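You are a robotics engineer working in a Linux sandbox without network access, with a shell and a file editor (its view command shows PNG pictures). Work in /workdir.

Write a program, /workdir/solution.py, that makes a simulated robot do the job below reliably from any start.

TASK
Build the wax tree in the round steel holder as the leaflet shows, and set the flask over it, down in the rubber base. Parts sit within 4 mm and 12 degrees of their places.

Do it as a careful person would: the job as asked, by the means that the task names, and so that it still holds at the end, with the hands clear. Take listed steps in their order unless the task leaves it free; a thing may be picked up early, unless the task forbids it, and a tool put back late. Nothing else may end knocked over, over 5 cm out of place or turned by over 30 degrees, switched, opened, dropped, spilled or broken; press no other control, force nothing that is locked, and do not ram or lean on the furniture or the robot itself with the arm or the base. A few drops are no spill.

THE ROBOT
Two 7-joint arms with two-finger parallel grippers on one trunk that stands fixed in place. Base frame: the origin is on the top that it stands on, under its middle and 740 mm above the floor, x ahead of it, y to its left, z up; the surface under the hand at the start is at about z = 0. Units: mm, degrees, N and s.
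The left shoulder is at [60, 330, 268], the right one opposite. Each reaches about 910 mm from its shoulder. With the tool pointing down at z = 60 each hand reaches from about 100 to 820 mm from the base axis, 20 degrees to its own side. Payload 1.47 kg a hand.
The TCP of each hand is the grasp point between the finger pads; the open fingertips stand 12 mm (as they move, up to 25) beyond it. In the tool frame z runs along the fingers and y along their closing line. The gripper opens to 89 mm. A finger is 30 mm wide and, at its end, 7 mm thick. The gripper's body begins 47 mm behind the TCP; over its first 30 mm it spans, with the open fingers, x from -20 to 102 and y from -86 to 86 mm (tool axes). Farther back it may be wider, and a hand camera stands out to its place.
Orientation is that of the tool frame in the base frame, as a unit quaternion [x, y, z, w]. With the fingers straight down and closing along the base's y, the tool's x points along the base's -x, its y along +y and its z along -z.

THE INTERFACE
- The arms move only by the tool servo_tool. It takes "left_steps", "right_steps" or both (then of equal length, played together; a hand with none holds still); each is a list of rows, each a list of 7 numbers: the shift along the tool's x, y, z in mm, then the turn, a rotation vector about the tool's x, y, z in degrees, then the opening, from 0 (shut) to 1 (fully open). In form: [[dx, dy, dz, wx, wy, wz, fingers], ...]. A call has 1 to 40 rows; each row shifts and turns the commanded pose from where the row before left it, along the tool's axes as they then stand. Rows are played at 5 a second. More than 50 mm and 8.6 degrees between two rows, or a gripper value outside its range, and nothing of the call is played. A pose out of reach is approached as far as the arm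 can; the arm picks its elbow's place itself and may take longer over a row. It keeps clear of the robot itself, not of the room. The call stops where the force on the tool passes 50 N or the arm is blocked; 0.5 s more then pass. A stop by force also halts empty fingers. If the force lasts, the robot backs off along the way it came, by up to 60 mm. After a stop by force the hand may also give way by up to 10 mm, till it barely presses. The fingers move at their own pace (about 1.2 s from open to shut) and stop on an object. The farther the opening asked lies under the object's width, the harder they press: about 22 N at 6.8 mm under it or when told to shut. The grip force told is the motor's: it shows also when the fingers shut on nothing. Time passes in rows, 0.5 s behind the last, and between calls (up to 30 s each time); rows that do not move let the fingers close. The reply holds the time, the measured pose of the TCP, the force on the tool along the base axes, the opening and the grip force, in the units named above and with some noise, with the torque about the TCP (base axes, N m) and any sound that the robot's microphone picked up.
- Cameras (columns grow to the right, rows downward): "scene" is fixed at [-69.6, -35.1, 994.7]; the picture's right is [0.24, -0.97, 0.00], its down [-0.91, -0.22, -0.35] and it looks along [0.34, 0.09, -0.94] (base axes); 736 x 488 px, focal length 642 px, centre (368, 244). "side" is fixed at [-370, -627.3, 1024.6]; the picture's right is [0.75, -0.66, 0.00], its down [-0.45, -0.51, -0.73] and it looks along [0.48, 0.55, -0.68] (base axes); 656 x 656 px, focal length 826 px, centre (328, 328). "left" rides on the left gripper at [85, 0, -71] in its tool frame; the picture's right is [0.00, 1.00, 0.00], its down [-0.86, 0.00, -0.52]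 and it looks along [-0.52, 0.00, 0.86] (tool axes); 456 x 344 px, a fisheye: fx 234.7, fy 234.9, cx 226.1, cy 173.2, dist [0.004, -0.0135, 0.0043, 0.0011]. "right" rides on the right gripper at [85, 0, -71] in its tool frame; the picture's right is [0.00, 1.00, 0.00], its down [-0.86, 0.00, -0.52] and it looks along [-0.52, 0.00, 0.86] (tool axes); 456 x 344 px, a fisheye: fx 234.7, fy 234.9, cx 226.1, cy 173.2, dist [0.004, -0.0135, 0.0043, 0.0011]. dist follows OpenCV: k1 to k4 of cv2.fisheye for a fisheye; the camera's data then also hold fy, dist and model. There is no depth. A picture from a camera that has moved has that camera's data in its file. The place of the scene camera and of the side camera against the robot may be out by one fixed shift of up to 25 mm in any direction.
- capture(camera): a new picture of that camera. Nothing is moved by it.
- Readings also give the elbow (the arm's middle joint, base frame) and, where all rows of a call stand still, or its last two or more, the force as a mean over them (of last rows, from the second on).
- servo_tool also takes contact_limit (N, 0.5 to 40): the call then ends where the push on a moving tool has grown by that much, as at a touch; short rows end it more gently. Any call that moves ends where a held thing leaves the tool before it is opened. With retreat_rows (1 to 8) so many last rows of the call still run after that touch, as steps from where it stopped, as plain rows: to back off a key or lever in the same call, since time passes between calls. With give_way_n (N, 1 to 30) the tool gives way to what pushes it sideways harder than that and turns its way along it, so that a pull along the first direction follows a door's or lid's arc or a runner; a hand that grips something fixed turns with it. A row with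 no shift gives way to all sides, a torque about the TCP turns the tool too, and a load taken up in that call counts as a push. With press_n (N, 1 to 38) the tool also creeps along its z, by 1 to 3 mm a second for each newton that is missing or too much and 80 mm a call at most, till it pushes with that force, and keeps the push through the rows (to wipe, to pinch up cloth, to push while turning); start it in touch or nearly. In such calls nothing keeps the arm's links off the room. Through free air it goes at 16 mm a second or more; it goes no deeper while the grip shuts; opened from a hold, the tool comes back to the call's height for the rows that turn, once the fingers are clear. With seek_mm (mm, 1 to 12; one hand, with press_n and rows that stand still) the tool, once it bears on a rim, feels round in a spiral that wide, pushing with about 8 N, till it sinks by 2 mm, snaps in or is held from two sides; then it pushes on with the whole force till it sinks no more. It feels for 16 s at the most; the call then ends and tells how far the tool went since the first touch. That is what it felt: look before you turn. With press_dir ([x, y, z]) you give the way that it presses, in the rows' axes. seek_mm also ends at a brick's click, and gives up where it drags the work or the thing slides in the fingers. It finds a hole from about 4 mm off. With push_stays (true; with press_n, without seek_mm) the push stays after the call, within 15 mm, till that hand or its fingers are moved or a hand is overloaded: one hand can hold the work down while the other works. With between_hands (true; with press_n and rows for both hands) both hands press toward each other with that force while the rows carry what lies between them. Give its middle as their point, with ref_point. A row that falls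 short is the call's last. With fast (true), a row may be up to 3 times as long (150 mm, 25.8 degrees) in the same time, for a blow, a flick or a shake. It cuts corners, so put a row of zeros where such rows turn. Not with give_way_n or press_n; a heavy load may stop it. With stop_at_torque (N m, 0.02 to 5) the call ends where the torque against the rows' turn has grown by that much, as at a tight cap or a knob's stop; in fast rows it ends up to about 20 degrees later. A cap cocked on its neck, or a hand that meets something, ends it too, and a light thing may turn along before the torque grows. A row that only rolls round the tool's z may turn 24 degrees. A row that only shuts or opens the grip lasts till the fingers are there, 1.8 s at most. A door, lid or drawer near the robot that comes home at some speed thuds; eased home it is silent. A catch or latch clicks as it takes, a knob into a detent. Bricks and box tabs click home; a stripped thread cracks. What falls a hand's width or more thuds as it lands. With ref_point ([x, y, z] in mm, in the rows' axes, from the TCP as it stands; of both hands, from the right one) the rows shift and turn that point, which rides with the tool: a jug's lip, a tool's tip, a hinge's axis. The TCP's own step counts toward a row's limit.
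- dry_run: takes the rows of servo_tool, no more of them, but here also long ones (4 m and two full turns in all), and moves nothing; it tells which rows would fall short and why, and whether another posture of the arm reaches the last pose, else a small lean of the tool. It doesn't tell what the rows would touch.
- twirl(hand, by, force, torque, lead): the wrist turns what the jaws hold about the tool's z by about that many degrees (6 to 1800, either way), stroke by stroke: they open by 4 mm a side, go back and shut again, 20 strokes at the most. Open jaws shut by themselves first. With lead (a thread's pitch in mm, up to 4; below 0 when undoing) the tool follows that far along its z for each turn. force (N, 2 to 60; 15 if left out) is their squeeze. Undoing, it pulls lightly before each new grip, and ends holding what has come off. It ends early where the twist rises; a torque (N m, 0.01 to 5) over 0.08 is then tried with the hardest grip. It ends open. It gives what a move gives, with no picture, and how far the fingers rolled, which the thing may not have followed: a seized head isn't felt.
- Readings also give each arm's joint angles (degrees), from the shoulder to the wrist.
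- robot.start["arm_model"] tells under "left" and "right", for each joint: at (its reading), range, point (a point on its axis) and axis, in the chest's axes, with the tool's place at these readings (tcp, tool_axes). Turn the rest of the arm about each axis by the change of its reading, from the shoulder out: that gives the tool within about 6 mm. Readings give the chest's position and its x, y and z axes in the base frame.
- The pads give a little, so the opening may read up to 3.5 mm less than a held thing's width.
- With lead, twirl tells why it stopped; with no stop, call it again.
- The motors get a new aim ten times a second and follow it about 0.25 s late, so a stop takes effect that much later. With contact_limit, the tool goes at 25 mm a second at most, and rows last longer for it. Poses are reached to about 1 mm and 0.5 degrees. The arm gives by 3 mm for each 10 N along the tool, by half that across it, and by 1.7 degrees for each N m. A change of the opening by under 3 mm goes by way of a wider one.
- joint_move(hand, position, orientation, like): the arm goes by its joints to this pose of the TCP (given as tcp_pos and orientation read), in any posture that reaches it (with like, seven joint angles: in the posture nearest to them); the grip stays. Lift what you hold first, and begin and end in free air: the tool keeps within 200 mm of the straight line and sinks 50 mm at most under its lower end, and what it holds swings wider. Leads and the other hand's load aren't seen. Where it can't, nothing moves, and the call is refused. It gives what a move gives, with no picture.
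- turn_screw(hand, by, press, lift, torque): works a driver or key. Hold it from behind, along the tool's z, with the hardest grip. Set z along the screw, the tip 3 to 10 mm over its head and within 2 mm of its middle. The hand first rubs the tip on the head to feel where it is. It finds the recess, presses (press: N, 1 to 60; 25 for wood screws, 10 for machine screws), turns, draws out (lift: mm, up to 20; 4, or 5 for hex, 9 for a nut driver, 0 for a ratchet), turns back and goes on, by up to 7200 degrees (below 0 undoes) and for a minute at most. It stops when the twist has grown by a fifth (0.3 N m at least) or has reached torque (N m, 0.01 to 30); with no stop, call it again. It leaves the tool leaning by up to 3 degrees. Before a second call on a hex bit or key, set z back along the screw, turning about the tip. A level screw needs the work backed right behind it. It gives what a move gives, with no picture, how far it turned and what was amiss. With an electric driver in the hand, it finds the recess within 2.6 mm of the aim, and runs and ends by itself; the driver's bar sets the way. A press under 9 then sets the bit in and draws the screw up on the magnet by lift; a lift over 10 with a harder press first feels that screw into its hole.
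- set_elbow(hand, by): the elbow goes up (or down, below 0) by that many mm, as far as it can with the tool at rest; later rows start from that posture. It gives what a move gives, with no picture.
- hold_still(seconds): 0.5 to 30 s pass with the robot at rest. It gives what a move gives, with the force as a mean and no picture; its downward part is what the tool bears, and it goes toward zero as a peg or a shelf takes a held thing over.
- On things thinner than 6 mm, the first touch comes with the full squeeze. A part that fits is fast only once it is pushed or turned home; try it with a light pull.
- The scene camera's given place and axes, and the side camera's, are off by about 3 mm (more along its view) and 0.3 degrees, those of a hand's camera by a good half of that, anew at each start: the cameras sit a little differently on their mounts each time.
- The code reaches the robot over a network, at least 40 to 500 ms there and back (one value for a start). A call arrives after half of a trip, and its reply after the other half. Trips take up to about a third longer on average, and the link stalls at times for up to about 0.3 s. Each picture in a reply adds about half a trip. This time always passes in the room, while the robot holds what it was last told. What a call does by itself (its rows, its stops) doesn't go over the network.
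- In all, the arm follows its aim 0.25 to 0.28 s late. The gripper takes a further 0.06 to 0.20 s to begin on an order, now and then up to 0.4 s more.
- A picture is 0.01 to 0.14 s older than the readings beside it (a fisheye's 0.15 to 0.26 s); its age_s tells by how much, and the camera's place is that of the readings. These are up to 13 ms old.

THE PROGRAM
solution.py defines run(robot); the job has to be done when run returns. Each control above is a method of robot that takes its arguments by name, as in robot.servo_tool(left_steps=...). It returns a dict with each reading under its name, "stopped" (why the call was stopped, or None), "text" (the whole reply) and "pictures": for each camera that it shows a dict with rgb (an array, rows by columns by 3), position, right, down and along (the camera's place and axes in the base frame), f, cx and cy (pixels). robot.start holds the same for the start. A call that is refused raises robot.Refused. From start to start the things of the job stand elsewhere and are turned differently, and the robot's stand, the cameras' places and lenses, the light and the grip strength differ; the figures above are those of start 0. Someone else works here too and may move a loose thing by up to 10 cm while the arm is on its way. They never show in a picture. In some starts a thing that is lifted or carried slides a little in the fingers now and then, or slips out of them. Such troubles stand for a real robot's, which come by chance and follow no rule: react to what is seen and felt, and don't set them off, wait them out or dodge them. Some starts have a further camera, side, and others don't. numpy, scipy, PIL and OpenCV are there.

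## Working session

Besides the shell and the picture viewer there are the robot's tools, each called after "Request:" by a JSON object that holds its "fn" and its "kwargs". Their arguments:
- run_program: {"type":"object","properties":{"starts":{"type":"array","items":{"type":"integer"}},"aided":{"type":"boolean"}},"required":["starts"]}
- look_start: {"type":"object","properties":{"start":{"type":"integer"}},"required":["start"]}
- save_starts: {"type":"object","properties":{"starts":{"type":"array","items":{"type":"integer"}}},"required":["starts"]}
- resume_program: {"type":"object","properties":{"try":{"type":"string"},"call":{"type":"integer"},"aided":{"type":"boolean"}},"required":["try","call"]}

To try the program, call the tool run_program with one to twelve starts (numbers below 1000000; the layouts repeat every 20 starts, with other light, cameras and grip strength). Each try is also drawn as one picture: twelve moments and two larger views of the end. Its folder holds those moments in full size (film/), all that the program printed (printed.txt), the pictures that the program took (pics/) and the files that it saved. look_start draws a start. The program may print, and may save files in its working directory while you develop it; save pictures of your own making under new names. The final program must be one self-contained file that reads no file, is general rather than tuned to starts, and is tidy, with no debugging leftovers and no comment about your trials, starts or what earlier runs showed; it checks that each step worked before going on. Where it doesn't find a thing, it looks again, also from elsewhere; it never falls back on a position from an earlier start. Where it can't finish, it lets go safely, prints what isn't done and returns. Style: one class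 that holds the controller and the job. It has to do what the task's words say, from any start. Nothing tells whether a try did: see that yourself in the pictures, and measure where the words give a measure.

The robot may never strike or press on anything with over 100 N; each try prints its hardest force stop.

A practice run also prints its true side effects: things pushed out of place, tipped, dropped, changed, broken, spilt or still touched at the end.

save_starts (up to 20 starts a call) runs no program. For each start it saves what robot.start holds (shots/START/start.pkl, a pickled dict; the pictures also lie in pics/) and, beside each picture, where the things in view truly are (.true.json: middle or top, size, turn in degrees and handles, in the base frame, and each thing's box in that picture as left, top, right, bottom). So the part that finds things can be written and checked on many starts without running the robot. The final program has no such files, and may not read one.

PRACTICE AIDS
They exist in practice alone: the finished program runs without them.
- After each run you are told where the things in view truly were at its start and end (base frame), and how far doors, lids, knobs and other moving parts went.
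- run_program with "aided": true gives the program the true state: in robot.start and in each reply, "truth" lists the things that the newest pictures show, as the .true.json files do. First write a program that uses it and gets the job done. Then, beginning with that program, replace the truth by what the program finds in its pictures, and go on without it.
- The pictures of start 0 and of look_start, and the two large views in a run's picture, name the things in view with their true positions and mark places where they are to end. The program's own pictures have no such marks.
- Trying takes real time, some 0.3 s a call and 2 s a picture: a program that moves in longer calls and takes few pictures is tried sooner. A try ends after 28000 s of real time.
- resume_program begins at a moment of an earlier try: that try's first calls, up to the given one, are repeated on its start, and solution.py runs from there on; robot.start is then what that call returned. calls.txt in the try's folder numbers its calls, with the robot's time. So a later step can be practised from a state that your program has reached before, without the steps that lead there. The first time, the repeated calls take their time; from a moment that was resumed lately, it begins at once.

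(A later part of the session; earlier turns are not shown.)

```bash
cd /workdir && cat src/2b_holds.py src/3_vision.py
```

```text
# ---------------------------------------------------------------- grips and seats

# How exactly a hold controls its part: to move it aside, to set it in a firm hole, in a loose socket.
ROUGH, FAIR, EXACT = range(3)


def hold(frame, tilt, width, below, gap, slack, grade, cost=0):
    """A way to grip a part. The frame lies at the point to be gripped, z up, y along the closing line.

    The fingers reach `below` under that point; tilted, they do so with one corner. The result's
    grip is the part's pose in the tool frame.
    """
    R, a = tool_axes(0, tilt), np.radians(abs(tilt))
    inset = below / (np.sin(a) + np.cos(a))
    contact = np.array([np.sign(tilt) * (15 - inset), 0, finger_reach(width) - inset])
    return SimpleNamespace(grip=inv(frame @ pose(R, -R @ contact)), contact=contact, width=width,
                           opening=width + 2 * gap, slack=slack, grade=grade, cost=cost)


def upright_holds(tips, width, gap, yaw_step):
    slack = BY_FACES if yaw_step == 180 else BY_SHAFT
    return [hold(pose(rz(yaw), (tips + 6) * Z), tilt, width, 6, gap, slack, EXACT, 2 * abs(tilt))
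            for yaw in range(0, 360, yaw_step) for tilt in (0, 22, -22, 38, -38)]


def lying_frames(height):
    for up, along in itertools.product((Y, -Y), (Z, -Z)):
        yield pose(np.array([along, np.cross(up, along), up]).T, height * Z)


def lying_holds(height, width, below):
    return [hold(frame, tilt, width, below, 3, BY_EDGES, FAIR, 30 + abs(abs(tilt) - 45))
            for frame in lying_frames(height) for tilt in (0, 25, -25, 35, -35, 45, -45, 55, -55, 62, -62)]


def ring_holds(kind):
    """Holds for a lying ring: across it, askew across it, by its stem, or by its wall."""
    centre, inner, _, _ = RINGS[kind]
    holds = lying_holds(centre + 0.2, 23.2, 3.4)
    for frame, way, tilt in itertools.product(lying_frames(centre), (25, -25), (0, 40, -40)):
        holds.append(hold(frame @ pose(rz(way)), tilt, 23.5, 3.2, 3, BY_EDGES, ROUGH, 60))
    for frame, tilt in itertools.product(lying_frames(7), (32, -32, 45, -45, 58, -58)):
        holds.append(hold(frame, tilt, 4, 1.4, 3, BY_EDGES, ROUGH, 130))
    for a, up, along in itertools.product((0, 45, -45, 90, -90, 130, -130), (Y, -Y), (X, -X)):
        outer, half_width = ring_cut(kind, a)
        point = (inner - 0.9 + outer) / 2 * Z + (half_width - 2) * up
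        frame = pose(ry(a), centre * Z) @ pose(np.array([along, np.cross(up, along), up]).T, point)
        holds += [hold(frame, tilt, outer - inner + 0.9, 2, 2.6, BY_EDGES, ROUGH, 110 + 2 * abs(abs(tilt) - 45))
                  for tilt in (33, -33, 45, -45, 58, -58)]
    skin = SHAPES[kind].skin
    return [grasp for grasp in holds if box_gaps(hand_boxes(grasp.opening), apply(grasp.grip, skin)).min() > 0.8]


# Seen from the side, a held part appears this much farther from the hand's own camera than it is.
GAUGE_OFFSET = np.array([0.3, 0, -0.45])
# The opening of an empty hand that hovers over its work: wide enough to look between the fingers.
LOOKING = 50
HOLDS = {
    "base": upright_holds(7, 16, 5, 30),
    "short trunk": upright_holds(10, 11.9, 4, 30) + lying_holds(14, 11.9, 4.5),
    "long trunk": upright_holds(32, 11.9, 3, 18) + lying_holds(34, 11.9, 4.5),
    "runner": upright_holds(8.5, 14.5, 2.75, 18),
    "heart": upright_holds(27.4, 5.8, 3, 180) + lying_holds(30, 23.6, 2.6),
    "signet": upright_holds(31, 10.5, 2.5, 180) + ring_holds("signet"),
    "band": upright_holds(24, 8.8, 3, 180) + ring_holds("band"),
    "flask": [hold(pose(rz(yaw)) @ pose(p=(0, 47.8 * side, 106)), 0, 4.4, 6, 4, BY_EDGES, EXACT)
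              for yaw in range(0, 360, 18) for side in (1, -1)]}


def new_seat(name, kind, on, height, depth, push, yaw=None, radius=0):
    """A part's place on another: its height there, how deep it goes in, how hard it may be pushed."""
    return SimpleNamespace(name=name, kind=kind, on=on, height=height, depth=depth, push=push,
                           yaw=yaw, radius=radius)


def ring_seats(kind, runner):
    """The sockets in an order that keeps the loose runner in balance."""
    return [new_seat(f"{kind} {k + 1}", kind, runner, 2.6, 8, 3, yaw, SOCKET_CIRCLE)
            for k, yaw in enumerate((36, 180, -36, 108, -108))]


SEATS = [new_seat("rubber base", "base", "holder", 4, 6, 25),
         new_seat("short trunk", "short trunk", "rubber base", 9.3, 7, 20),
         new_seat("lower runner", "runner", "short trunk", 19.2, 7.8, 12, 180),
         *ring_seats("signet", "lower runner"),
         new_seat("long trunk", "long trunk", "lower runner", 10.2, 7.8, 12),
         new_seat("upper runner", "runner", "long trunk", 37.2, 7.8, 8, 180),
         *ring_seats("band", "upper runner"),
         new_seat("heart", "heart", "upper runner", 10.2, 7.8, 8, 90),
         new_seat("flask", "flask", "rubber base", 5, 14, 20)]
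# After each stage the tree is checked, since the next one closes it in.
STAGES = SEATS[:8], SEATS[8:-1], SEATS[-1:]
# Where a part's foot is tried, from the aimed place, when it lands on the rim of its hole.
PROBES = [0 * X, *(1.3 * rz(a) @ X for a in (0, 180, 120, 300, 60, 240))]


def new_goal(T, cost, grade=ROUGH, depth=0, push=0, seat=None, rise=55):
    """A pose for a part: on the mat, in a hole of some depth, or in its seat."""
    outward = rz(seat.yaw) @ X if seat and seat.radius else 0 * X
    return SimpleNamespace(T=T, cost=cost, grade=grade, depth=depth, push=push, seat=seat, rise=rise,
                           outward=outward)

# ---------------------------------------------------------------- pictures

# The colours of the things as ratios to the colour of the mat.
COLOURS = {"red": (1.05, 0.35, 0.37), "purple": (0.76, 0.45, 0.95), "blue": (0.41, 0.72, 1.08),
           "olive": (0.56, 0.49, 0.37), "black": (0.43, 0.35, 0.41), "wood": (1.4, 0.95, 0.78)}
# Places of the cameras for an overview of the mat, with the hand's yaw and tilt.
STATIONS = {"right": [(370, -20, 330, 180, -10), (440, -70, 270, 180, -15), (440, -260, 270, 150, -15),
                      (290, -270, 270, 180, 0), (230, -130, 270, 180, 5)],
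            "left": [(230, 110, 270, 180, 5), (300, 300, 270, 180, 5), (340, 400, 270, -140, -10),
                     (440, 320, 270, -170, -15), (440, 120, 270, 180, -15), (400, 200, 400, -150, -10)]}


def given_camera(picture):
    u, _, vt = np.linalg.svd(np.array([picture["right"], picture["down"], picture["along"]]).T)
    return pose(u @ vt, picture["position"])


def make_view(picture, hand, camera, screens):
    """A picture with its camera; screens are the poses and boxes of the hands that may hide things."""
    rgb = np.asarray(picture["rgb"], np.float32)
    smooth = cv2.GaussianBlur(rgb, (0, 0), 2)[::4, ::4].reshape(-1, 3)
    smooth = smooth[smooth.min(1) > 25]
    green = smooth[:, 1] ** 2 / (smooth[:, 0] * smooth[:, 2])
    mat = np.median(smooth[green > np.percentile(green, 80)], axis=0)
    return SimpleNamespace(
        hand=hand, screens=screens, camera=camera, maps={}, open=None,
        focal=np.array([picture["f"], picture["fy"]]), dist=tuple(picture["dist"]),
        centre=np.array([picture["cx"], picture["cy"]]), colour=(rgb / mat).astype(np.float32))


def seen_from(view, T):
    """The same view in the frame to which T leads."""
    screens = [(T @ S, boxes) for S, boxes in view.screens]
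    return SimpleNamespace(**vars(view) | {"camera": T @ view.camera, "screens": screens})


def behind(view, T, boxes):
    """The same view without what these boxes hide."""
    return SimpleNamespace(**vars(view) | {"screens": [*view.screens, (T, boxes)], "open": None})


def stretch(view, t):
    (k1, k2, k3, k4), s = view.dist, t * t
    return 1 + s * (k1 + s * (k2 + s * (k3 + s * k4)))


def project(view, points):
    P = (points - view.camera[:3, 3]) @ view.camera[:3, :3]
    r = np.hypot(P[..., :1], P[..., 1:2]) + 1e-9
    t = np.minimum(np.arctan2(r, P[..., 2:]), 1.5)
    return view.centre + view.focal * P[..., :2] * (t * stretch(view, t) / r)


def sight_lines(view, pixels):
    xy = (np.asarray(pixels, float) - view.centre) / view.focal
    t = d = norm(xy, axis=-1, keepdims=True) + 1e-9
    for _ in range(5):
        t = d / stretch(view, t)
    return np.concatenate([xy / d * np.sin(t), np.cos(t)], -1) @ view.camera[:3, :3].T


def at_height(view, pixel, z):
    eye, line = view.camera[:3, 3], sight_lines(view, pixel)
    return eye + line * (z - eye[2]) / min(line[2], -0.05)


def sample(image, pixels, how=cv2.INTER_LINEAR):
    pixels = np.asarray(pixels, np.float32)
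    return cv2.remap(image, pixels[..., 0], pixels[..., 1], how)


def in_sight(view, points, screens=()):
    """Which points lie inside the picture with no hand before them."""
    pixels = project(view, points)
    seen = ((pixels > 4) & (pixels < np.array(view.colour.shape[1::-1]) - 5)).all(1)
    seen &= norm(pixels - view.centre, axis=1) < 228
    for T, boxes in (*view.screens, *screens):
        eye = (view.camera[:3, 3] - T[:3, 3]) @ T[:3, :3]
        lines = T[:3, :3].T @ (points - view.camera[:3, 3]).T + 1e-9
        low, high = (boxes - eye).transpose(1, 2, 0)[..., None] / lines[:, None]
        enter, leave = np.minimum(low, high).max(0), np.maximum(low, high).min(0)
        seen &= ~((enter < leave) & (enter > 0) & (enter < 1)).any(0)
    return seen


def open_area(view):
    """The pixels that show the table rather than a hand."""
    if view.open is None:
        height, width = view.colour.shape[:2]
        pixels = np.stack(np.meshgrid(np.arange(2, width, 4), np.arange(2, height, 4)), -1)
        lines = sight_lines(view, pixels.reshape(-1, 2))
        far = view.camera[:3, 3] + lines * view.camera[2, 3] / np.maximum(-lines[:, 2:], 0.2)
        seen = in_sight(view, far).reshape(pixels.shape[:2]).astype(np.uint8)
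        view.open = cv2.resize(cv2.erode(seen, np.ones((3, 3))), (width, height)) > 0
    return view.open


def silhouette(model, pixels, margin):
    """The model's area in four times the picture's fineness, its corner, and the hulls' borders."""
    corner = np.floor(pixels.min(0)) - margin
    width, height = (np.ceil(pixels.max(0)) + margin + 1 - corner).astype(int)
    mask, borders = np.zeros((4 * height, 4 * width), np.uint8), []
    fine = np.round(((pixels - corner) * 4 + 1.5) * 16).astype(np.int32)
    for hull in model.hulls:
        borders.append(hull[cv2.convexHull(fine[hull], returnPoints=False)[:, 0]])
        cv2.fillConvexPoly(mask, fine[borders[-1]], 1, cv2.LINE_8, 4)
    return mask, corner, borders


def outline(view, model, T):
    """Model points on the visible outline, and the outward direction in the picture at each."""
    pixels = project(view, apply(T, model.points))
    mask, corner, borders = silhouette(model, pixels, 4)
    a = np.concatenate(borders + model.rims)
    b = np.concatenate([np.append(k[1:], k[0]) for k in borders + model.rims])
    sides = pixels[b] - pixels[a]
    lengths = norm(sides, axis=1) + 1e-9
    way = np.concatenate([[0], np.cumsum(lengths)])
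    stops = np.arange(0.75, way[-1], 1.5)
    k = np.searchsorted(way, stops) - 1
    share = ((stops - way[k]) / lengths[k])[:, None]
    normals = sides[k, ::-1] * [1, -1] / lengths[k, None]
    outer = np.ones(len(k), bool)
    for out in (0.6, 2):
        probe = (pixels[a[k]] + sides[k] * share + out * normals - corner) * 4 + 2
        outer &= mask[probe[:, 1].astype(int), probe[:, 0].astype(int)] == 0
    outer |= k >= sum(map(len, borders))
    points = (model.points[a[k]] * (1 - share) + model.points[b[k]] * share)[outer]
    seen = in_sight(view, apply(T, points))
    return points[seen], normals[outer][seen]


def edge_offsets(view, pixels, normals, reach, colour):
    """How far along each normal the picture shows the thing's edge, and how clearly."""
    s = np.arange(-reach - 2, reach + 2.1, 0.5)
    profiles = sample(view.colour, pixels[:, None] + s[:, None] * normals[:, None], cv2.INTER_CUBIC)
    slopes = 2 * gaussian_filter1d(profiles, 1.2, axis=1, order=1)
    if colour in COLOURS:
        contrast = profiles[:, -4:].mean(1) - COLOURS[colour]
        slope = np.einsum("nsc,nc->ns", slopes, contrast) / (norm(contrast, axis=1)[:, None] + 0.15)
    else:
        slope = norm(slopes, axis=2)
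    k = (slope * np.exp(-0.5 * (s / reach) ** 2))[:, 4:-4].argmax(1) + 4
    rows = np.arange(len(k))
    for _ in range(2):
        k += (slope[rows, k + 1] > slope[rows, k]).astype(int) - (slope[rows, k - 1] > slope[rows, k])
    before, peak, after = slope[rows, k - 1], slope[rows, k], slope[rows, k + 1]
    bend = np.minimum(before - 2 * peak + after, -1e-6)
    return s[k] + 0.5 * np.clip(0.5 * (before - after) / bend, -1, 1), np.clip(peak / 0.1, 0, 1) ** 2


def edge_equations(view, thing, reach):
    """Linear equations for a shift and turn of the thing and of the camera, from its edges."""
    model = SHAPES[thing.kind]
    points, normals = outline(view, model, thing.T)
    if len(points) < 12:
        return None
    P = apply(thing.T, points)
    pixels = project(view, P)
    offsets, weights = edge_offsets(view, pixels, normals, reach, model.colour)
    G = ((project(view, P + 0.1 * np.eye(3)[:, None]) - pixels) * normals).sum(2).T / 0.1
    by_thing = np.hstack([G, np.radians(np.cross(P - apply(thing.T, model.middle), G))])
    G, P = G @ view.camera[:3, :3], apply(inv(view.camera), P)
    return by_thing, -np.hstack([G, np.radians(np.cross(P, G))]), offsets, weights


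def fit(things, views, slacks, reaches=(3, 2, 1.5, 1.5), cameras=()):
    """Moves the things, each within its slack, so that their outlines meet the pictures' edges.

    The mounts of the named cameras are fitted too; their corrections are returned.
    """
    slack = np.concatenate([*slacks, *[[1.5] * 3 + [0.2] * 3] * len(cameras)])
    moved, mounts = np.zeros(len(slack)), {hand: np.eye(4) for hand in cameras}
    for reach in reaches:
        blocks = []
        for (k, thing), view in itertools.product(enumerate(things), views):
            equations = edge_equations(view, thing, reach)
            if equations:
                J = np.zeros((len(equations[2]), len(slack) // 6, 6))
                J[:, k] = equations[0]
                if view.hand in cameras:
                    J[:, len(things) + cameras.index(view.hand)] = equations[1]
                blocks.append((J.reshape(len(J), -1), *equations[2:]))
        if not blocks:
            break
        J, offsets, weights = map(np.concatenate, zip(*blocks))
        step = np.zeros(len(slack))
        for _ in range(4):
            w = weights / (1 + ((offsets - J @ step) / (reach / 3)) ** 2) / (reach / 2) ** 2
            step = np.linalg.solve(J.T * w @ J + np.diag(slack ** -2.0),
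                                   J.T @ (w * offsets) - moved / slack ** 2)
        moved += step
        steps = step.reshape(-1, 2, 3)
        for thing, (shift, spin) in zip(things, steps):
            middle = apply(thing.T, SHAPES[thing.kind].middle)
            thing.T = pose(turn(spin), middle + shift) @ shifted(thing.T, -middle)
        for hand, (shift, spin) in zip(cameras, steps[len(things):]):
            mounts[hand] = mounts[hand] @ pose(turn(spin), shift)
            for view in views:
                if view.hand == hand:
                    view.camera = view.camera @ pose(turn(spin), shift)
    return mounts


def agreement(views, thing):
    """The share of the thing's outline that lies on clear edges."""
    found = [e for e in (edge_equations(view, thing, 1.5) for view in views) if e]
    return np.mean([np.mean(e[3] * np.exp(-e[2] ** 2)) for e in found] or [0])


def best_fit(kind, starts, views, slack):
    """The pose that the views give a thing; the later starting poses serve where the first fits badly."""
    trials = []
    for T in starts:
        trial = new_thing(kind, T)
        fit([trial], views, [slack], (4, 3, 2, 1.5, 1.5))
        trials.append((agreement(views, trial) - 0.1 * bool(trials), trial.T))
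        if trials[0][0] > 0.5:
            break
    return max(trials, key=lambda trial: trial[0])[1]


def turns_of(thing):
    """Starting poses for a fit: a runner may have spun on its axis."""
    return [thing.T @ pose(rz(a)) for a in (0, 12, -12, 24, -24, 36)[:6 if thing.kind == "runner" else 1]]


def colour_map(view, colour):
    """For each pixel how far it shows the colour, from 0 to 1."""
    if not view.maps:
        red, green, blue = cv2.split(np.log(cv2.GaussianBlur(view.colour, (0, 0), 0.6) + 0.06))
        yellow = 0.585 * (red - green) - 0.81 * (blue - green)
        pink = 0.81 * (red - green) + 0.585 * (blue - green)
        olive, dark = (cv2.morphologyEx(cv2.GaussianBlur(m, (0, 0), 0.5), cv2.MORPH_TOPHAT,
                                        np.ones((19, 19))) for m in (np.maximum(yellow, -0.02), -blue))
        warm = ((yellow > 0.25) & (pink > 0.12) & (green > -1.5)).astype(np.uint8)
        warm = cv2.dilate(cv2.erode(warm, np.ones((3, 3))), np.ones((9, 9)))
        neutral = (0.2 - abs(yellow)) / 0.08
        tests = {
            "olive": [(olive - 0.025) / 0.07, (dark - 0.05) / 0.2, (0.3 - 0.24 * warm - pink) / 0.06,
                      (green + 2.1) / 0.4],
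            "red": [(pink - 0.28) / 0.2, yellow / 0.15, (red + 1.8) / 0.3],
            "purple": [(pink - 0.28) / 0.2, -yellow / 0.1, (blue + 1.6) / 0.3],
            "blue": [(-yellow - 0.1) / 0.2, (0.3 - pink) / 0.2, (blue + 1.6) / 0.3],
            "wood": [(yellow - 0.15) / 0.1, (pink - 0.03) / 0.08, (0.45 - pink) / 0.1],
            "black": [(pink - 0.03) / 0.1, (-0.2 - green) / 0.2, (0.4 - pink) / 0.1],
            "steel": [np.maximum(pink - 0.1, blue / 3 - 0.15) / 0.08, neutral, (green + 0.6) / 0.3],
            "grey": [pink / 0.06, neutral, (0.2 - green) / 0.3]}
        view.maps = {name: np.clip(np.min(test, axis=0), 0, 1).astype(np.float32)
                     for name, test in tests.items()}
        lit = np.min([(yellow - 0.13) / 0.06, (0.09 - pink) / 0.04, (green + 0.6) / 0.2], axis=0)
        view.maps["olive"] = np.maximum(view.maps["olive"], np.minimum(lit, 1))
    return view.maps[colour]


def find_circles(views, radius, z):
    """The likeliest centres of a level circle of edges."""
    grid = np.stack(np.meshgrid(np.arange(-20.0, 700, 2.5), np.arange(-480.0, 600, 2.5), [z]), -1)[:, :, 0]
    dy, dx = np.mgrid[-30:31, -30:31] * 2.5
    ring = np.exp(-0.5 * ((np.hypot(dx, dy) - radius) / 2.5) ** 2)
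    ring, twice = ring / ring.sum(), 2 * np.arctan2(dy, dx)
    sums = np.zeros((3, *grid.shape[:2]))
    for view in views:
        pixels = project(view, grid)
        image = cv2.GaussianBlur(sample(np.log(view.colour + 0.1), pixels), (0, 0), 0.8)
        valid = sample(open_area(view).astype(np.float32), pixels) > 0.99
        valid &= norm(grid - view.camera[:3, 3], axis=2) < 2.5 * (view.camera[2, 3] - z)
        gy, gx = np.gradient(image, axis=(0, 1))
        xx, xy, yy = (np.einsum("ijc,ijc->ij", a, b) for a, b in ((gx, gx), (gx, gy), (gy, gy)))
        sums += valid * np.array([xx - yy, 2 * xy, xx + yy + 0.003]) / (xx + yy + 0.003)
    votes = cv2.filter2D(sums[0], -1, ring * np.cos(twice)) + cv2.filter2D(sums[1], -1, ring * np.sin(twice))
    votes /= cv2.filter2D(sums[2], -1, ring) + 0.7
    peaks = (votes == cv2.dilate(votes, np.ones((15, 15)))) & (votes > 0.1)
    return grid[peaks][np.argsort(-votes[peaks])[:5]] * [1, 1, 0]


def likeness(view, kind, T, search=1):
    """How well a thing's area and its colour in the picture agree, and the pose where they do best."""
    model = SHAPES[kind]
    mask, corner, _ = silhouette(model, project(view, apply(T, model.points)), 4)
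    area = cv2.resize(mask.astype(np.float32), None, fx=0.25, fy=0.25, interpolation=cv2.INTER_AREA)
    around = cv2.dilate((area > 0.2).astype(np.float32), np.ones((3, 3)), iterations=3)
    area = cv2.GaussianBlur(area, (0, 0), 0.8)
    size = np.array(area.shape[::-1]) + 2 * search
    window = cv2.warpAffine(colour_map(view, model.colour), np.c_[np.eye(2), search - corner], size)
    both = cv2.matchTemplate(window, area, cv2.TM_CCORR)
    score = 2 * both / (cv2.matchTemplate(window ** 2, around, cv2.TM_CCORR) + (area ** 2).sum())
    _, best, _, at = cv2.minMaxLoc(score)
    middle = apply(T, model.middle)
    return best, shifted(T, at_height(view, project(view, middle) + at - search, middle[2]) - middle)


def dark_spot(view, place, reach):
    """The middle of the small hole near a place on a level face, or None."""
    steps = np.arange(-reach - 6, reach + 6.1, 0.25)
    grid = place + np.stack(np.meshgrid(steps, steps, [0]), -1)[:, :, 0]
    image = np.log(sample(view.colour[..., 0], project(view, grid), cv2.INTER_CUBIC) + 0.1)
    depth = (cv2.GaussianBlur(image, (0, 0), 14) - cv2.GaussianBlur(image, (0, 0), 6))[24:-24, 24:-24]
    _, best, _, (column, row) = cv2.minMaxLoc(depth)
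    spot = grid[row + 24, column + 24]
    return spot if best > 0.1 and abs(spot - place).max() < reach else None


def covered(view, things, margin=0):
    """The pixels on which the things appear."""
    mask = np.zeros(view.colour.shape[:2], np.uint8)
    for thing in things:
        model = SHAPES[thing.kind]
        pixels = np.round(project(view, apply(thing.T, model.points))).astype(np.int32)
        for hull in model.hulls:
            cv2.fillConvexPoly(mask, cv2.convexHull(pixels[hull]), 1)
    return cv2.dilate(mask, np.ones((2 * margin + 1,) * 2)) > 0
```

```bash
cd /workdir && cat src/4_motion.py src/5_stock.py
```

```text
class Setback(Exception):
    """A step did not work out; the job looks again and tries once more."""


class WaxTreeJob:
    # ------------------------------------------------------------ state and readings

    def __init__(self, robot):
        self.robot = robot
        self.readings = robot.start
        self.aim = {hand: self.tool(hand) for hand in HANDS}
        self.jaws = {hand: min(self.opening(hand), 89) for hand in HANDS}
        self.load, self.trail = {hand: None for hand in HANDS}, {hand: [] for hand in HANDS}
        self.mount = {hand: inv(self.tool(hand)) @ given_camera(robot.start["pictures"][hand])
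                      for hand in HANDS}
        self.things, self.tree, self.holes, self.lost = [], {}, [], {}
        self.failed, self.awkward = [], []
        self.holder, self.floor = np.array([290.0, -20, 0]), 145
        self.random = np.random.default_rng(0)
        self.furnish(None)

    def tool(self, hand):
        R = Rotation.from_quat(self.readings[hand + "_orientation"]).as_matrix()
        return pose(R, self.readings[hand + "_tcp_pos"])

    def joints(self, hand):
        return np.array(self.readings[hand + "_joint angles"], float)

    def opening(self, hand):
        return self.readings[hand + "_gripper_width"]

    # ------------------------------------------------------------ free room

    def furnish(self, holder):
        """Sets up what stands fixed; until the holder is found, at its nearest possible place."""
        x, y = (225, -85) if holder is None else holder[:2]
        self.walls = np.array([x + 400, y + 555])
        slope = np.linspace(0, 1, 36)[:, None] * [165, 0, 262]
        edge = np.outer(np.arange(y - 760, y + (400 if holder is None else 245), 9.0), Y)
        leaflets = (edge[:, None] + slope).reshape(-1, 3) + (x + 183) * X
        side = 50 if holder is None else y
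        neighbour = box_skin((x - 150, side - 560, 0), (x + 190, side - 345, 85), 10)
        mast = [turned_skin([(47, 0), (47, 100)], 6), box_skin((-110, -28, 98), (74, 28, 122), 6),
                turned_skin([(26, 120), (26, 900)], 20)]
        self.fixed = np.concatenate([leaflets, neighbour, *mast])
        self.survey_room()

    def room_without(self, thing):
        return np.concatenate([self.fixed, *(skin_of(t) for t in self.things if t is not thing)])

    def survey_room(self):
        """Gathers the points that the arms must keep clear of."""
        self.room = self.room_without(None)
        self.tall = cKDTree(self.room[self.room[:, 2] > 48])

    def arm_gaps(self, hand, q, other):
        """The spare room of an arm in each posture, with the other arm in the given one."""
        C = forward(hand, q)[1]
        arm = (LINK > 0) & (LINK < 6)
        room = self.tall.query(C[:, arm], distance_upper_bound=120)[0]
        room = np.minimum(room, C[:, arm, 2] - 45) - RADIUS[arm]
        walls = (self.walls - C[:, LINK > 0, :2]).min(2) - RADIUS[LINK > 0]
        i, j = np.nonzero((LINK - LINK[:, None] > 2) & (LINK[:, None] < 4))
        itself = norm(C[:, i] - C[:, j], axis=2) - RADIUS[i] - RADIUS[j]
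        D = forward(OTHER[hand], other)[1][0]
        apart = norm(C[:, 5:, None] - D, axis=3) - RADIUS[5:, None] - RADIUS - 30 * (LINK > 0)
        return np.min([room.min(1) - 8, walls.min(1), itself.min(1), apart.min((1, 2))], axis=0)

    @staticmethod
    def hand_gaps(T, boxes, points):
        """The spare room of boxes that ride on a tool pose, against points and the table."""
        tips = apply(T, corners(boxes))
        low, high = tips.min((0, 1)) - 25, tips.max((0, 1)) + 25
        near = points[((points > low) & (points < high)).all(1)]
        return np.minimum(box_gaps(boxes, apply(inv(T), near)), tips[..., 2].min(1))

    def postures(self, hand, T, other=PARKED):
        """The free postures for a tool pose and what each costs, the best first."""
        q = inverse(hand, T)
        cost = 0.1 * (np.maximum(0, abs(q - EASY) - EASY_SPAN) ** 2).sum(1)
        cost += abs(q) @ [0.1, 0, 0.2, 0, 0.3, 0, 0] + 0.3 * abs(q - self.joints(hand)).max(1)
        q, cost = q[cost < 400], cost[cost < 400]
        if not len(q):
            return q, cost
        gap = self.arm_gaps(hand, q, other)
        cost += 3 * np.maximum(0, 25 - gap) + 0.3 * max(0, MIRROR[hand][1, 1] * T[1, 3] - 120)
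        order = [k for k in np.argsort(cost) if gap[k] > 0]
        return q[order], cost[order]

    @staticmethod
    def posture_near(hand, T, like):
        q = inverse(hand, T, spare=2)
        if len(q):
            best = q[norm(q - like, axis=1).argmin()]
            return best if abs(best - like).max() < 45 else None
        return None

    # ------------------------------------------------------------ long moves

    def carried_boxes(self, hand):
        boxes, load = hand_boxes(self.opening(hand)), self.load[hand]
        if load is None:
            return boxes
        return np.concatenate([boxes, bounds(skin_of(load))])

    def leg_gaps(self, hand, q):
        """In turn, for each posture: the spare room above the floor height, for the arm, for the hand."""
        boxes, tools = self.carried_boxes(hand), forward(hand, q)[0]
        yield (tools[:, 2, :3] @ corners(boxes).reshape(-1, 3).T).min(1) + tools[:, 2, 3] - self.floor
        yield self.arm_gaps(hand, q, self.joints(OTHER[hand]))
        yield np.array([self.hand_gaps(T, boxes, self.room).min() - 20 for T in tools])

    def leg_is_free(self, hand, a, b):
        """Whether the straight way between two postures has room; less is asked close to its ends."""
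        C = forward(hand, np.linspace(a, b, 9))[1]
        length = norm(np.diff(C, axis=0), axis=2).max(1).sum()
        way = np.linspace(0, length / 10, int(length / 18) + 3) - 2
        return all((gaps >= np.minimum(0, np.minimum(gaps[0] + way, gaps[-1] + way[::-1]))).all()
                   for gaps in self.leg_gaps(hand, np.linspace(a, b, len(way))))

    def connect(self, hand, nodes):
        """The shortest free way from the first to the second posture, by way of the others, or None."""
        steps = abs(nodes[:, None] - nodes)
        cost, checked = steps.max(2) + 0.2 * steps.sum(2) + 45, set()
        while len(checked) < 90:
            before = dijkstra(cost, indices=1, return_predecessors=True)[1]
            if before[0] < 0:
                break
            path = [0]
            while path[-1] != 1:
                path.append(before[path[-1]])
            for a, b in set(zip(path, path[1:])) - checked:
                checked.add((a, b))
                if not self.leg_is_free(hand, nodes[a], nodes[b]):
                    cost[a, b] = cost[b, a] = np.inf
                    break
            else:
                return list(nodes[path[1:]])
        return None

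    def route(self, hand, goal):
        """Postures that lead freely from the present one to the goal, or None."""
        start = self.joints(hand)
        if self.leg_is_free(hand, start, goal):
            return [goal]
        seeds = [start, goal, PARKED, *self.trail[hand][-4:]]
        for q in (start, goal, (start + goal) / 2):
            for lift in (45, 60, 70, 80):
                q = self.posture_near(hand, shifted(forward(hand, q)[0][0], lift * Z), q)
                if q is None:
                    break
                seeds.append(q)
        gaps = np.array(list(self.leg_gaps(hand, np.array(seeds))))
        seeds = np.array(seeds)[(gaps.T > np.minimum(0, gaps[:, :2].min(1) - 2)).all(1)]
        for count, spread in ((0, 0), (24, 12), (30, 22), (30, 35), (40, 18), (40, 28)):
            nodes = np.resize(seeds, (count + 1, 7)) + self.random.normal(0, spread, (count + 1, 7))
            nodes = np.clip(nodes, LOW + 5, HIGH - 5)
            way = self.connect(hand, np.vstack([seeds, nodes[np.min(list(self.leg_gaps(hand, nodes)), 0) > 0]]))
            if way:
                return way
        return None

    def follow_route(self, hand, way):
        for q in way:
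            self.trail[hand].append(self.joints(hand))
            self.swing(hand, self.joints(hand), q)

    def swing(self, hand, a, b):
        """One leg by the joints, halved until it is near a straight line and the robot accepts it."""
        T = forward(hand, np.linspace(a, b, 13))[0]
        P = T[:, :3, 3]
        bow = norm(P - np.linspace(P[0], P[-1], 13), axis=1).max()
        if bow < 150 and P[:, 2].min() > min(P[0, 2], P[-1, 2]) - 35:
            with contextlib.suppress(self.robot.Refused):
                self.readings = self.robot.joint_move(
                    hand=hand, position=P[-1].tolist(), like=b.tolist(),
                    orientation=Rotation.from_matrix(T[-1, :3, :3]).as_quat().tolist())
                self.aim[hand] = self.tool(hand) if self.readings["stopped"] else T[-1]
                if self.readings["stopped"]:
                    raise Setback(f"the {hand} arm was stopped on its way")
                return
        if abs(a - b).max() < 12:
            raise Setback(f"the {hand} arm refused a move")
        self.swing(hand, a, (a + b) / 2)
        self.swing(hand, (a + b) / 2, b)

    def travel(self, hand, goal, then=()):
        """Goes to a posture. The other arm makes way for it and for the postures to follow."""
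        other = OTHER[hand]
        room = self.arm_gaps(hand, np.array([goal, *then]), self.joints(other)).min()
        way = self.route(hand, goal) if room > 0 or self.is_parked(other) else None
        if way is None and not self.is_parked(other):
            self.park(other)
            way = self.route(hand, goal)
        if way is None:
            self.failed.append((hand, forward(hand, [goal, *then][-1])[0][0]))
            raise Setback(f"no free way for the {hand} arm")
        self.follow_route(hand, way)

    def is_parked(self, hand):
        return abs(self.joints(hand) - PARKED).max() < 3

    def park(self, hand):
        if not self.is_parked(hand):
            way = self.route(hand, PARKED)
            if way is None:
                raise Setback(f"no free way to park the {hand} arm")
            self.follow_route(hand, way)

    # ------------------------------------------------------------ short moves

    def rows(self, hand, start, T, step):
        spin, shift = turn_vector(start[:3, :3].T @ T[:3, :3]), T[:3, 3] - start[:3, 3]
        n = int(min(36, max(1, np.ceil(norm(shift) / step), np.ceil(norm(spin) / 8))))
        return [[*((start[:3, :3] @ turn(spin * k / n)).T @ shift / n).tolist(),
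                 *(spin / n).tolist(), float(self.jaws[hand] / 89)] for k in range(n)]

    def slide(self, hand, T, step=20, still=0, **options):
        """A straight move; tells whether it was stopped on the way."""
        rows = self.rows(hand, self.aim[hand], T, step)
        rows += [[0] * 6 + rows[-1][6:]] * still
        self.readings = self.robot.servo_tool(**{hand + "_steps": rows}, **options)
        stopped = bool(self.readings["stopped"])
        astray = norm(self.tool(hand)[:3, 3] - T[:3, 3]) > 3
        self.aim[hand] = self.tool(hand) if stopped or astray else T
        return stopped

    def steer(self, hand, T, point):
        """A careful straight move, corrected for where a point of the tool frame has come to be."""
        if self.slide(hand, T, step=10, contact_limit=4):
            return True
        for _ in range(3):
            error = apply(T, point) - apply(self.tool(hand), point)
            if norm(error[:2]) > 0.6:
                self.slide(hand, shifted(self.aim[hand], error * [0.5, 0.5, 0]))
        return False

    def set_jaws(self, hand, opening, still=1):
        self.jaws[hand] = float(np.clip(opening, 0, 89))
        self.slide(hand, self.aim[hand], still=still)

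    # ------------------------------------------------------------ finding the things

    def all_of(self, kind):
        return [thing for thing in self.things if thing.kind == kind]

    def forget(self, thing):
        self.things = [other for other in self.things if other is not thing]

    def give_up(self, thing):
        """Notes that a thing is no longer where it was."""
        self.forget(thing)
        self.tree = {name: part for name, part in self.tree.items() if part is not thing}
        self.lost[thing.kind] = middle_of(thing) * [1, 1, 0]

    def on_table(self, place):
        """Whether a place belongs to this job, rather than to the leaflet or the job next door."""
        x, y = place[:2] - self.holder[:2]
        robot = min(norm(place[:2] - foot) - radius for *foot, radius in FOOTPRINTS)
        return robot > 0 and -345 < y < 560 and -50 < place[0] and x < (185 if y < 245 else 400)

    def ground(self, kind, place):
        """The height of what a thing at this place stands on."""
        for thing in self.things:
            x, y, _ = apply(inv(thing.T), place)
            if thing.kind in ("rack", "block") and kind not in ROUND and kind != "rack":
                if (np.abs([x, y]) < SHAPES[thing.kind].points.max(0)[:2]).all():
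                    return 14.2
            elif thing.kind == "base" and kind not in ROUND and np.hypot(x, y) < 50:
                return thing.T[2, 3] + 5
        return 4 if kind != "holder" and norm(place[:2] - self.holder[:2]) < 55 else 0

    def resting(self, kind, R, place):
        """The pose of a thing that rests in this attitude with its middle over the place."""
        model, ground = SHAPES[kind], self.ground(kind, place)
        in_hole = kind in RINGS and R[2, 2] > 0.9 and ground > 10
        height = (IN_RACK if in_hole else ground) - (model.points @ R[2]).min()
        return pose(R, [*(place - R @ model.middle)[:2], height])

    def sightings(self, thing, views):
        """The nearest few views that show the thing unhidden."""
        model = SHAPES[thing.kind]
        points, middle = apply(thing.T, model.skin[::len(model.skin) // 40]), middle_of(thing)
        share, reach = (0.55, 520) if model.size > 50 else (0.85, 400)
        flasks = [(flask.T, np.array([[(-47, -47, 0), (47, 47, 130)]]))
                  for flask in self.all_of("flask") if thing.kind != "flask"]
        ranked = [(norm(view.camera[:3, 3] - middle), in_sight(view, points, flasks).mean(), view)
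                  for view in views]
        ranked = sorted((r for r in ranked if r[0] < reach and r[1] > share), key=lambda r: r[0] / r[1] ** 2)
        return [view for _, _, view in ranked[:4]]

    def settle(self, thing, views):
        """Fits a thing to the views that show it, and scores how well it agrees with them."""
        views = self.sightings(thing, views)
        if not views:
            return
        if not thing.leans:
            fit([thing], views, [FLAT], (6, 4, 3, 2, 1.5) if SHAPES[thing.kind].size > 50 else (4, 2.5, 1.5))
        if thing.leans or (thing.T[2, 2] < 0.7 and self.touches(thing)
                           and likeness(views[0], thing.kind, thing.T, 3)[0] > 0.5):
            self.fit_leaning(thing, views[:3] + thing.views)
        thing.score = np.mean([likeness(view, thing.kind, thing.T)[0] for view in views[:3]])

    def touches(self, thing):
        skin = skin_of(thing)
        others = [skin_of(other) for other in self.things if other is not thing
                  and norm(middle_of(other) - middle_of(thing)) < SHAPES[other.kind].size + 30]
        if not others:
            return False
        others = np.concatenate(others)
        others = others[others[:, 2] > skin[:, 2].min() + 2, :2]
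        return len(others) > 0 and cKDTree(others).query(skin[:, :2])[0].min() < 1.5

    def fit_leaning(self, thing, views):
        """Fits a part that may rest on another, starting from several attitudes."""
        middle = SHAPES[thing.kind].middle
        starts = [thing.T]
        if not thing.leans:
            starts += [shifted(thing.T @ pose(turn(lean), middle) @ pose(p=-middle), 5 * Z)
                       for lean in (0 * X, 22 * X, -22 * X, 22 * Z, -22 * Z)]
        trials = [new_thing(thing.kind, likeness(views[0], thing.kind, T, 6)[1]) for T in starts]
        for trial in trials:
            fit([trial], views, [FREE], (3, 2, 1.5, 1.5))
            if len(views) == 1:
                self.drop_along(trial, middle_of(trial) - views[0].camera[:3, 3])
        best = max(trials, key=lambda trial: agreement(views, trial))
        if thing.leans or agreement(views, best) > agreement(views, thing) + 0.03:
            thing.T, thing.leans = best.T, True

    def drop_along(self, thing, line):
        """Moves a thing along a line of sight until its lowest point is on the ground."""
        lowest = min(skin_of(thing), key=lambda point: point[2])
        thing.T = shifted(thing.T, line * (self.ground(thing.kind, lowest) - lowest[2]) / line[2])

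    def guess(self, view, pixel, colour, views):
        """The thing that best explains a patch of colour."""
        trials = []
        for kind, model in SHAPES.items():
            if model.colour != colour or kind == "block":
                continue
            in_rack = self.ground(kind, at_height(view, pixel, 33)) > 10
            stances = [(0, model.period)] * bool(kind != "signet" or in_rack)
            stances += [(LYING[kind], 360 if model.period else 180)] if kind in LYING else []
            for lean, span in stances:
                place = at_height(view, pixel, 5 if lean else model.middle[2] + IN_RACK * (kind in RINGS))
                search = int(min(20, 3 + 80 * model.size / norm(place - view.camera[:3, 3])))
                poses = [self.resting(kind, rz(yaw) @ rx(lean), place) for yaw in np.arange(0, span + 1, 14.4)]
                score, T = max((likeness(view, kind, T, search) for T in poses), key=lambda r: r[0])
                T = self.resting(kind, T[:3, :3], apply(T, model.middle))
                trials.append((score - 0.06 * (lean > 0 and kind != "signet"), kind, T))
        found = []
        for score, kind, T in sorted(trials, key=lambda r: -r[0])[:3]:
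            if score > max(0.5, max(r[0] for r in trials) - 0.15):
                found.append(new_thing(kind, likeness(view, kind, T, 4)[1]))
                self.settle(found[-1], views)
        return max(found, key=lambda t: t.score + 0.04 * t.T[2, 2], default=None)

    def admit(self, thing, confirmed):
        """Adds a newly seen thing; where that makes one too many, the least certain one goes."""
        same_colour = [t for t in self.things if SHAPES[t.kind].colour == SHAPES[thing.kind].colour]
        if not self.on_table(middle_of(thing)) or any(
                norm(middle_of(t) - middle_of(thing)) < 10 for t in same_colour):
            return False
        self.things.append(thing)
        confirmed.append(thing)
        held = sum(load is not None and load.kind == thing.kind for load in self.load.values())
        if len(self.all_of(thing.kind)) + held > COUNTS[thing.kind]:
            def certainty(t):
                distance = norm(middle_of(t) - middle_of(thing))
                return t.score if distance > 140 or any(t is c for c in confirmed) else 0.5 + distance / 4000
            self.forget(min((t for t in self.all_of(thing.kind) if not t.fixed), key=certainty))
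        return True

    def find_round(self, kind, views):
        trials = [new_thing(kind, pose(p=place)) for place in find_circles(views, *ROUND[kind])]
        for trial in trials:
            self.settle(trial, views)
        trials = [t for t in trials if t.score > 0.5 and (kind == "holder" or self.on_table(t.T[:3, 3]))]
        if trials:
            self.things.append(max(trials, key=lambda t: t.score + agreement(self.sightings(t, views), t)))

    def patches(self, view, colour, centre, radius):
        """Patches of a colour that no known thing explains, each with its distance from the camera."""
        known = [t for t in self.things if SHAPES[t.kind].colour == colour
                 or (colour == "olive" and t.kind in ("flask", "runner", "base", "band"))]
        mask = (colour_map(view, colour) > 0.5) & open_area(view) & ~covered(view, known, 3)
        mask = cv2.morphologyEx(mask.astype(np.uint8), cv2.MORPH_CLOSE, np.ones((3, 3)))
        _, _, stats, pixels = cv2.connectedComponentsWithStats(mask)
        for area, pixel in zip(stats[1:, 4], pixels[1:]):
            place = at_height(view, pixel, 12)
            distance = norm(place - view.camera[:3, 3])
            large = area * (distance / view.focal[0]) ** 2 > (4000 if colour == "wood" else 45)
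            if large and distance < 430 and self.on_table(place) and norm((place - centre)[:2]) < radius:
                yield distance, pixel

    def take_stock(self, views, centre=np.zeros(3), radius=np.inf):
        """Checks the loose things round a place against the views, and adds those that are new."""
        confirmed = []
        for thing in [t for t in self.things if not t.fixed]:
            near = norm((middle_of(thing) - centre)[:2]) < radius + SHAPES[thing.kind].size
            if near and self.sightings(thing, views):
                self.settle(thing, views)
                if thing.score < 0.5 and agreement(self.sightings(thing, views), thing) < 0.42:
                    self.give_up(thing)
                thing.score = max(thing.score, 0.6)
                confirmed.append(thing)
        for kind in ("flask", "base"):
            if not self.all_of(kind) and not any(t and t.kind == kind for t in self.load.values()):
                self.find_round(kind, views)
        for colour in ("wood", "red", "purple", "blue", "olive"):
            seeds = [(*patch, view) for view in views for patch in self.patches(view, colour, centre, radius)]
            for _, pixel, view in sorted(seeds, key=lambda seed: seed[0]):
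                known = [t for t in self.things if SHAPES[t.kind].colour == colour and t.kind != "block"]
                if not any(norm(project(view, middle_of(t)) - pixel) < 9 for t in known):
                    thing = self.guess(view, pixel, colour, views)
                    if thing and thing.score > 0.55:
                        self.admit(thing, confirmed)
        self.survey_room()
```

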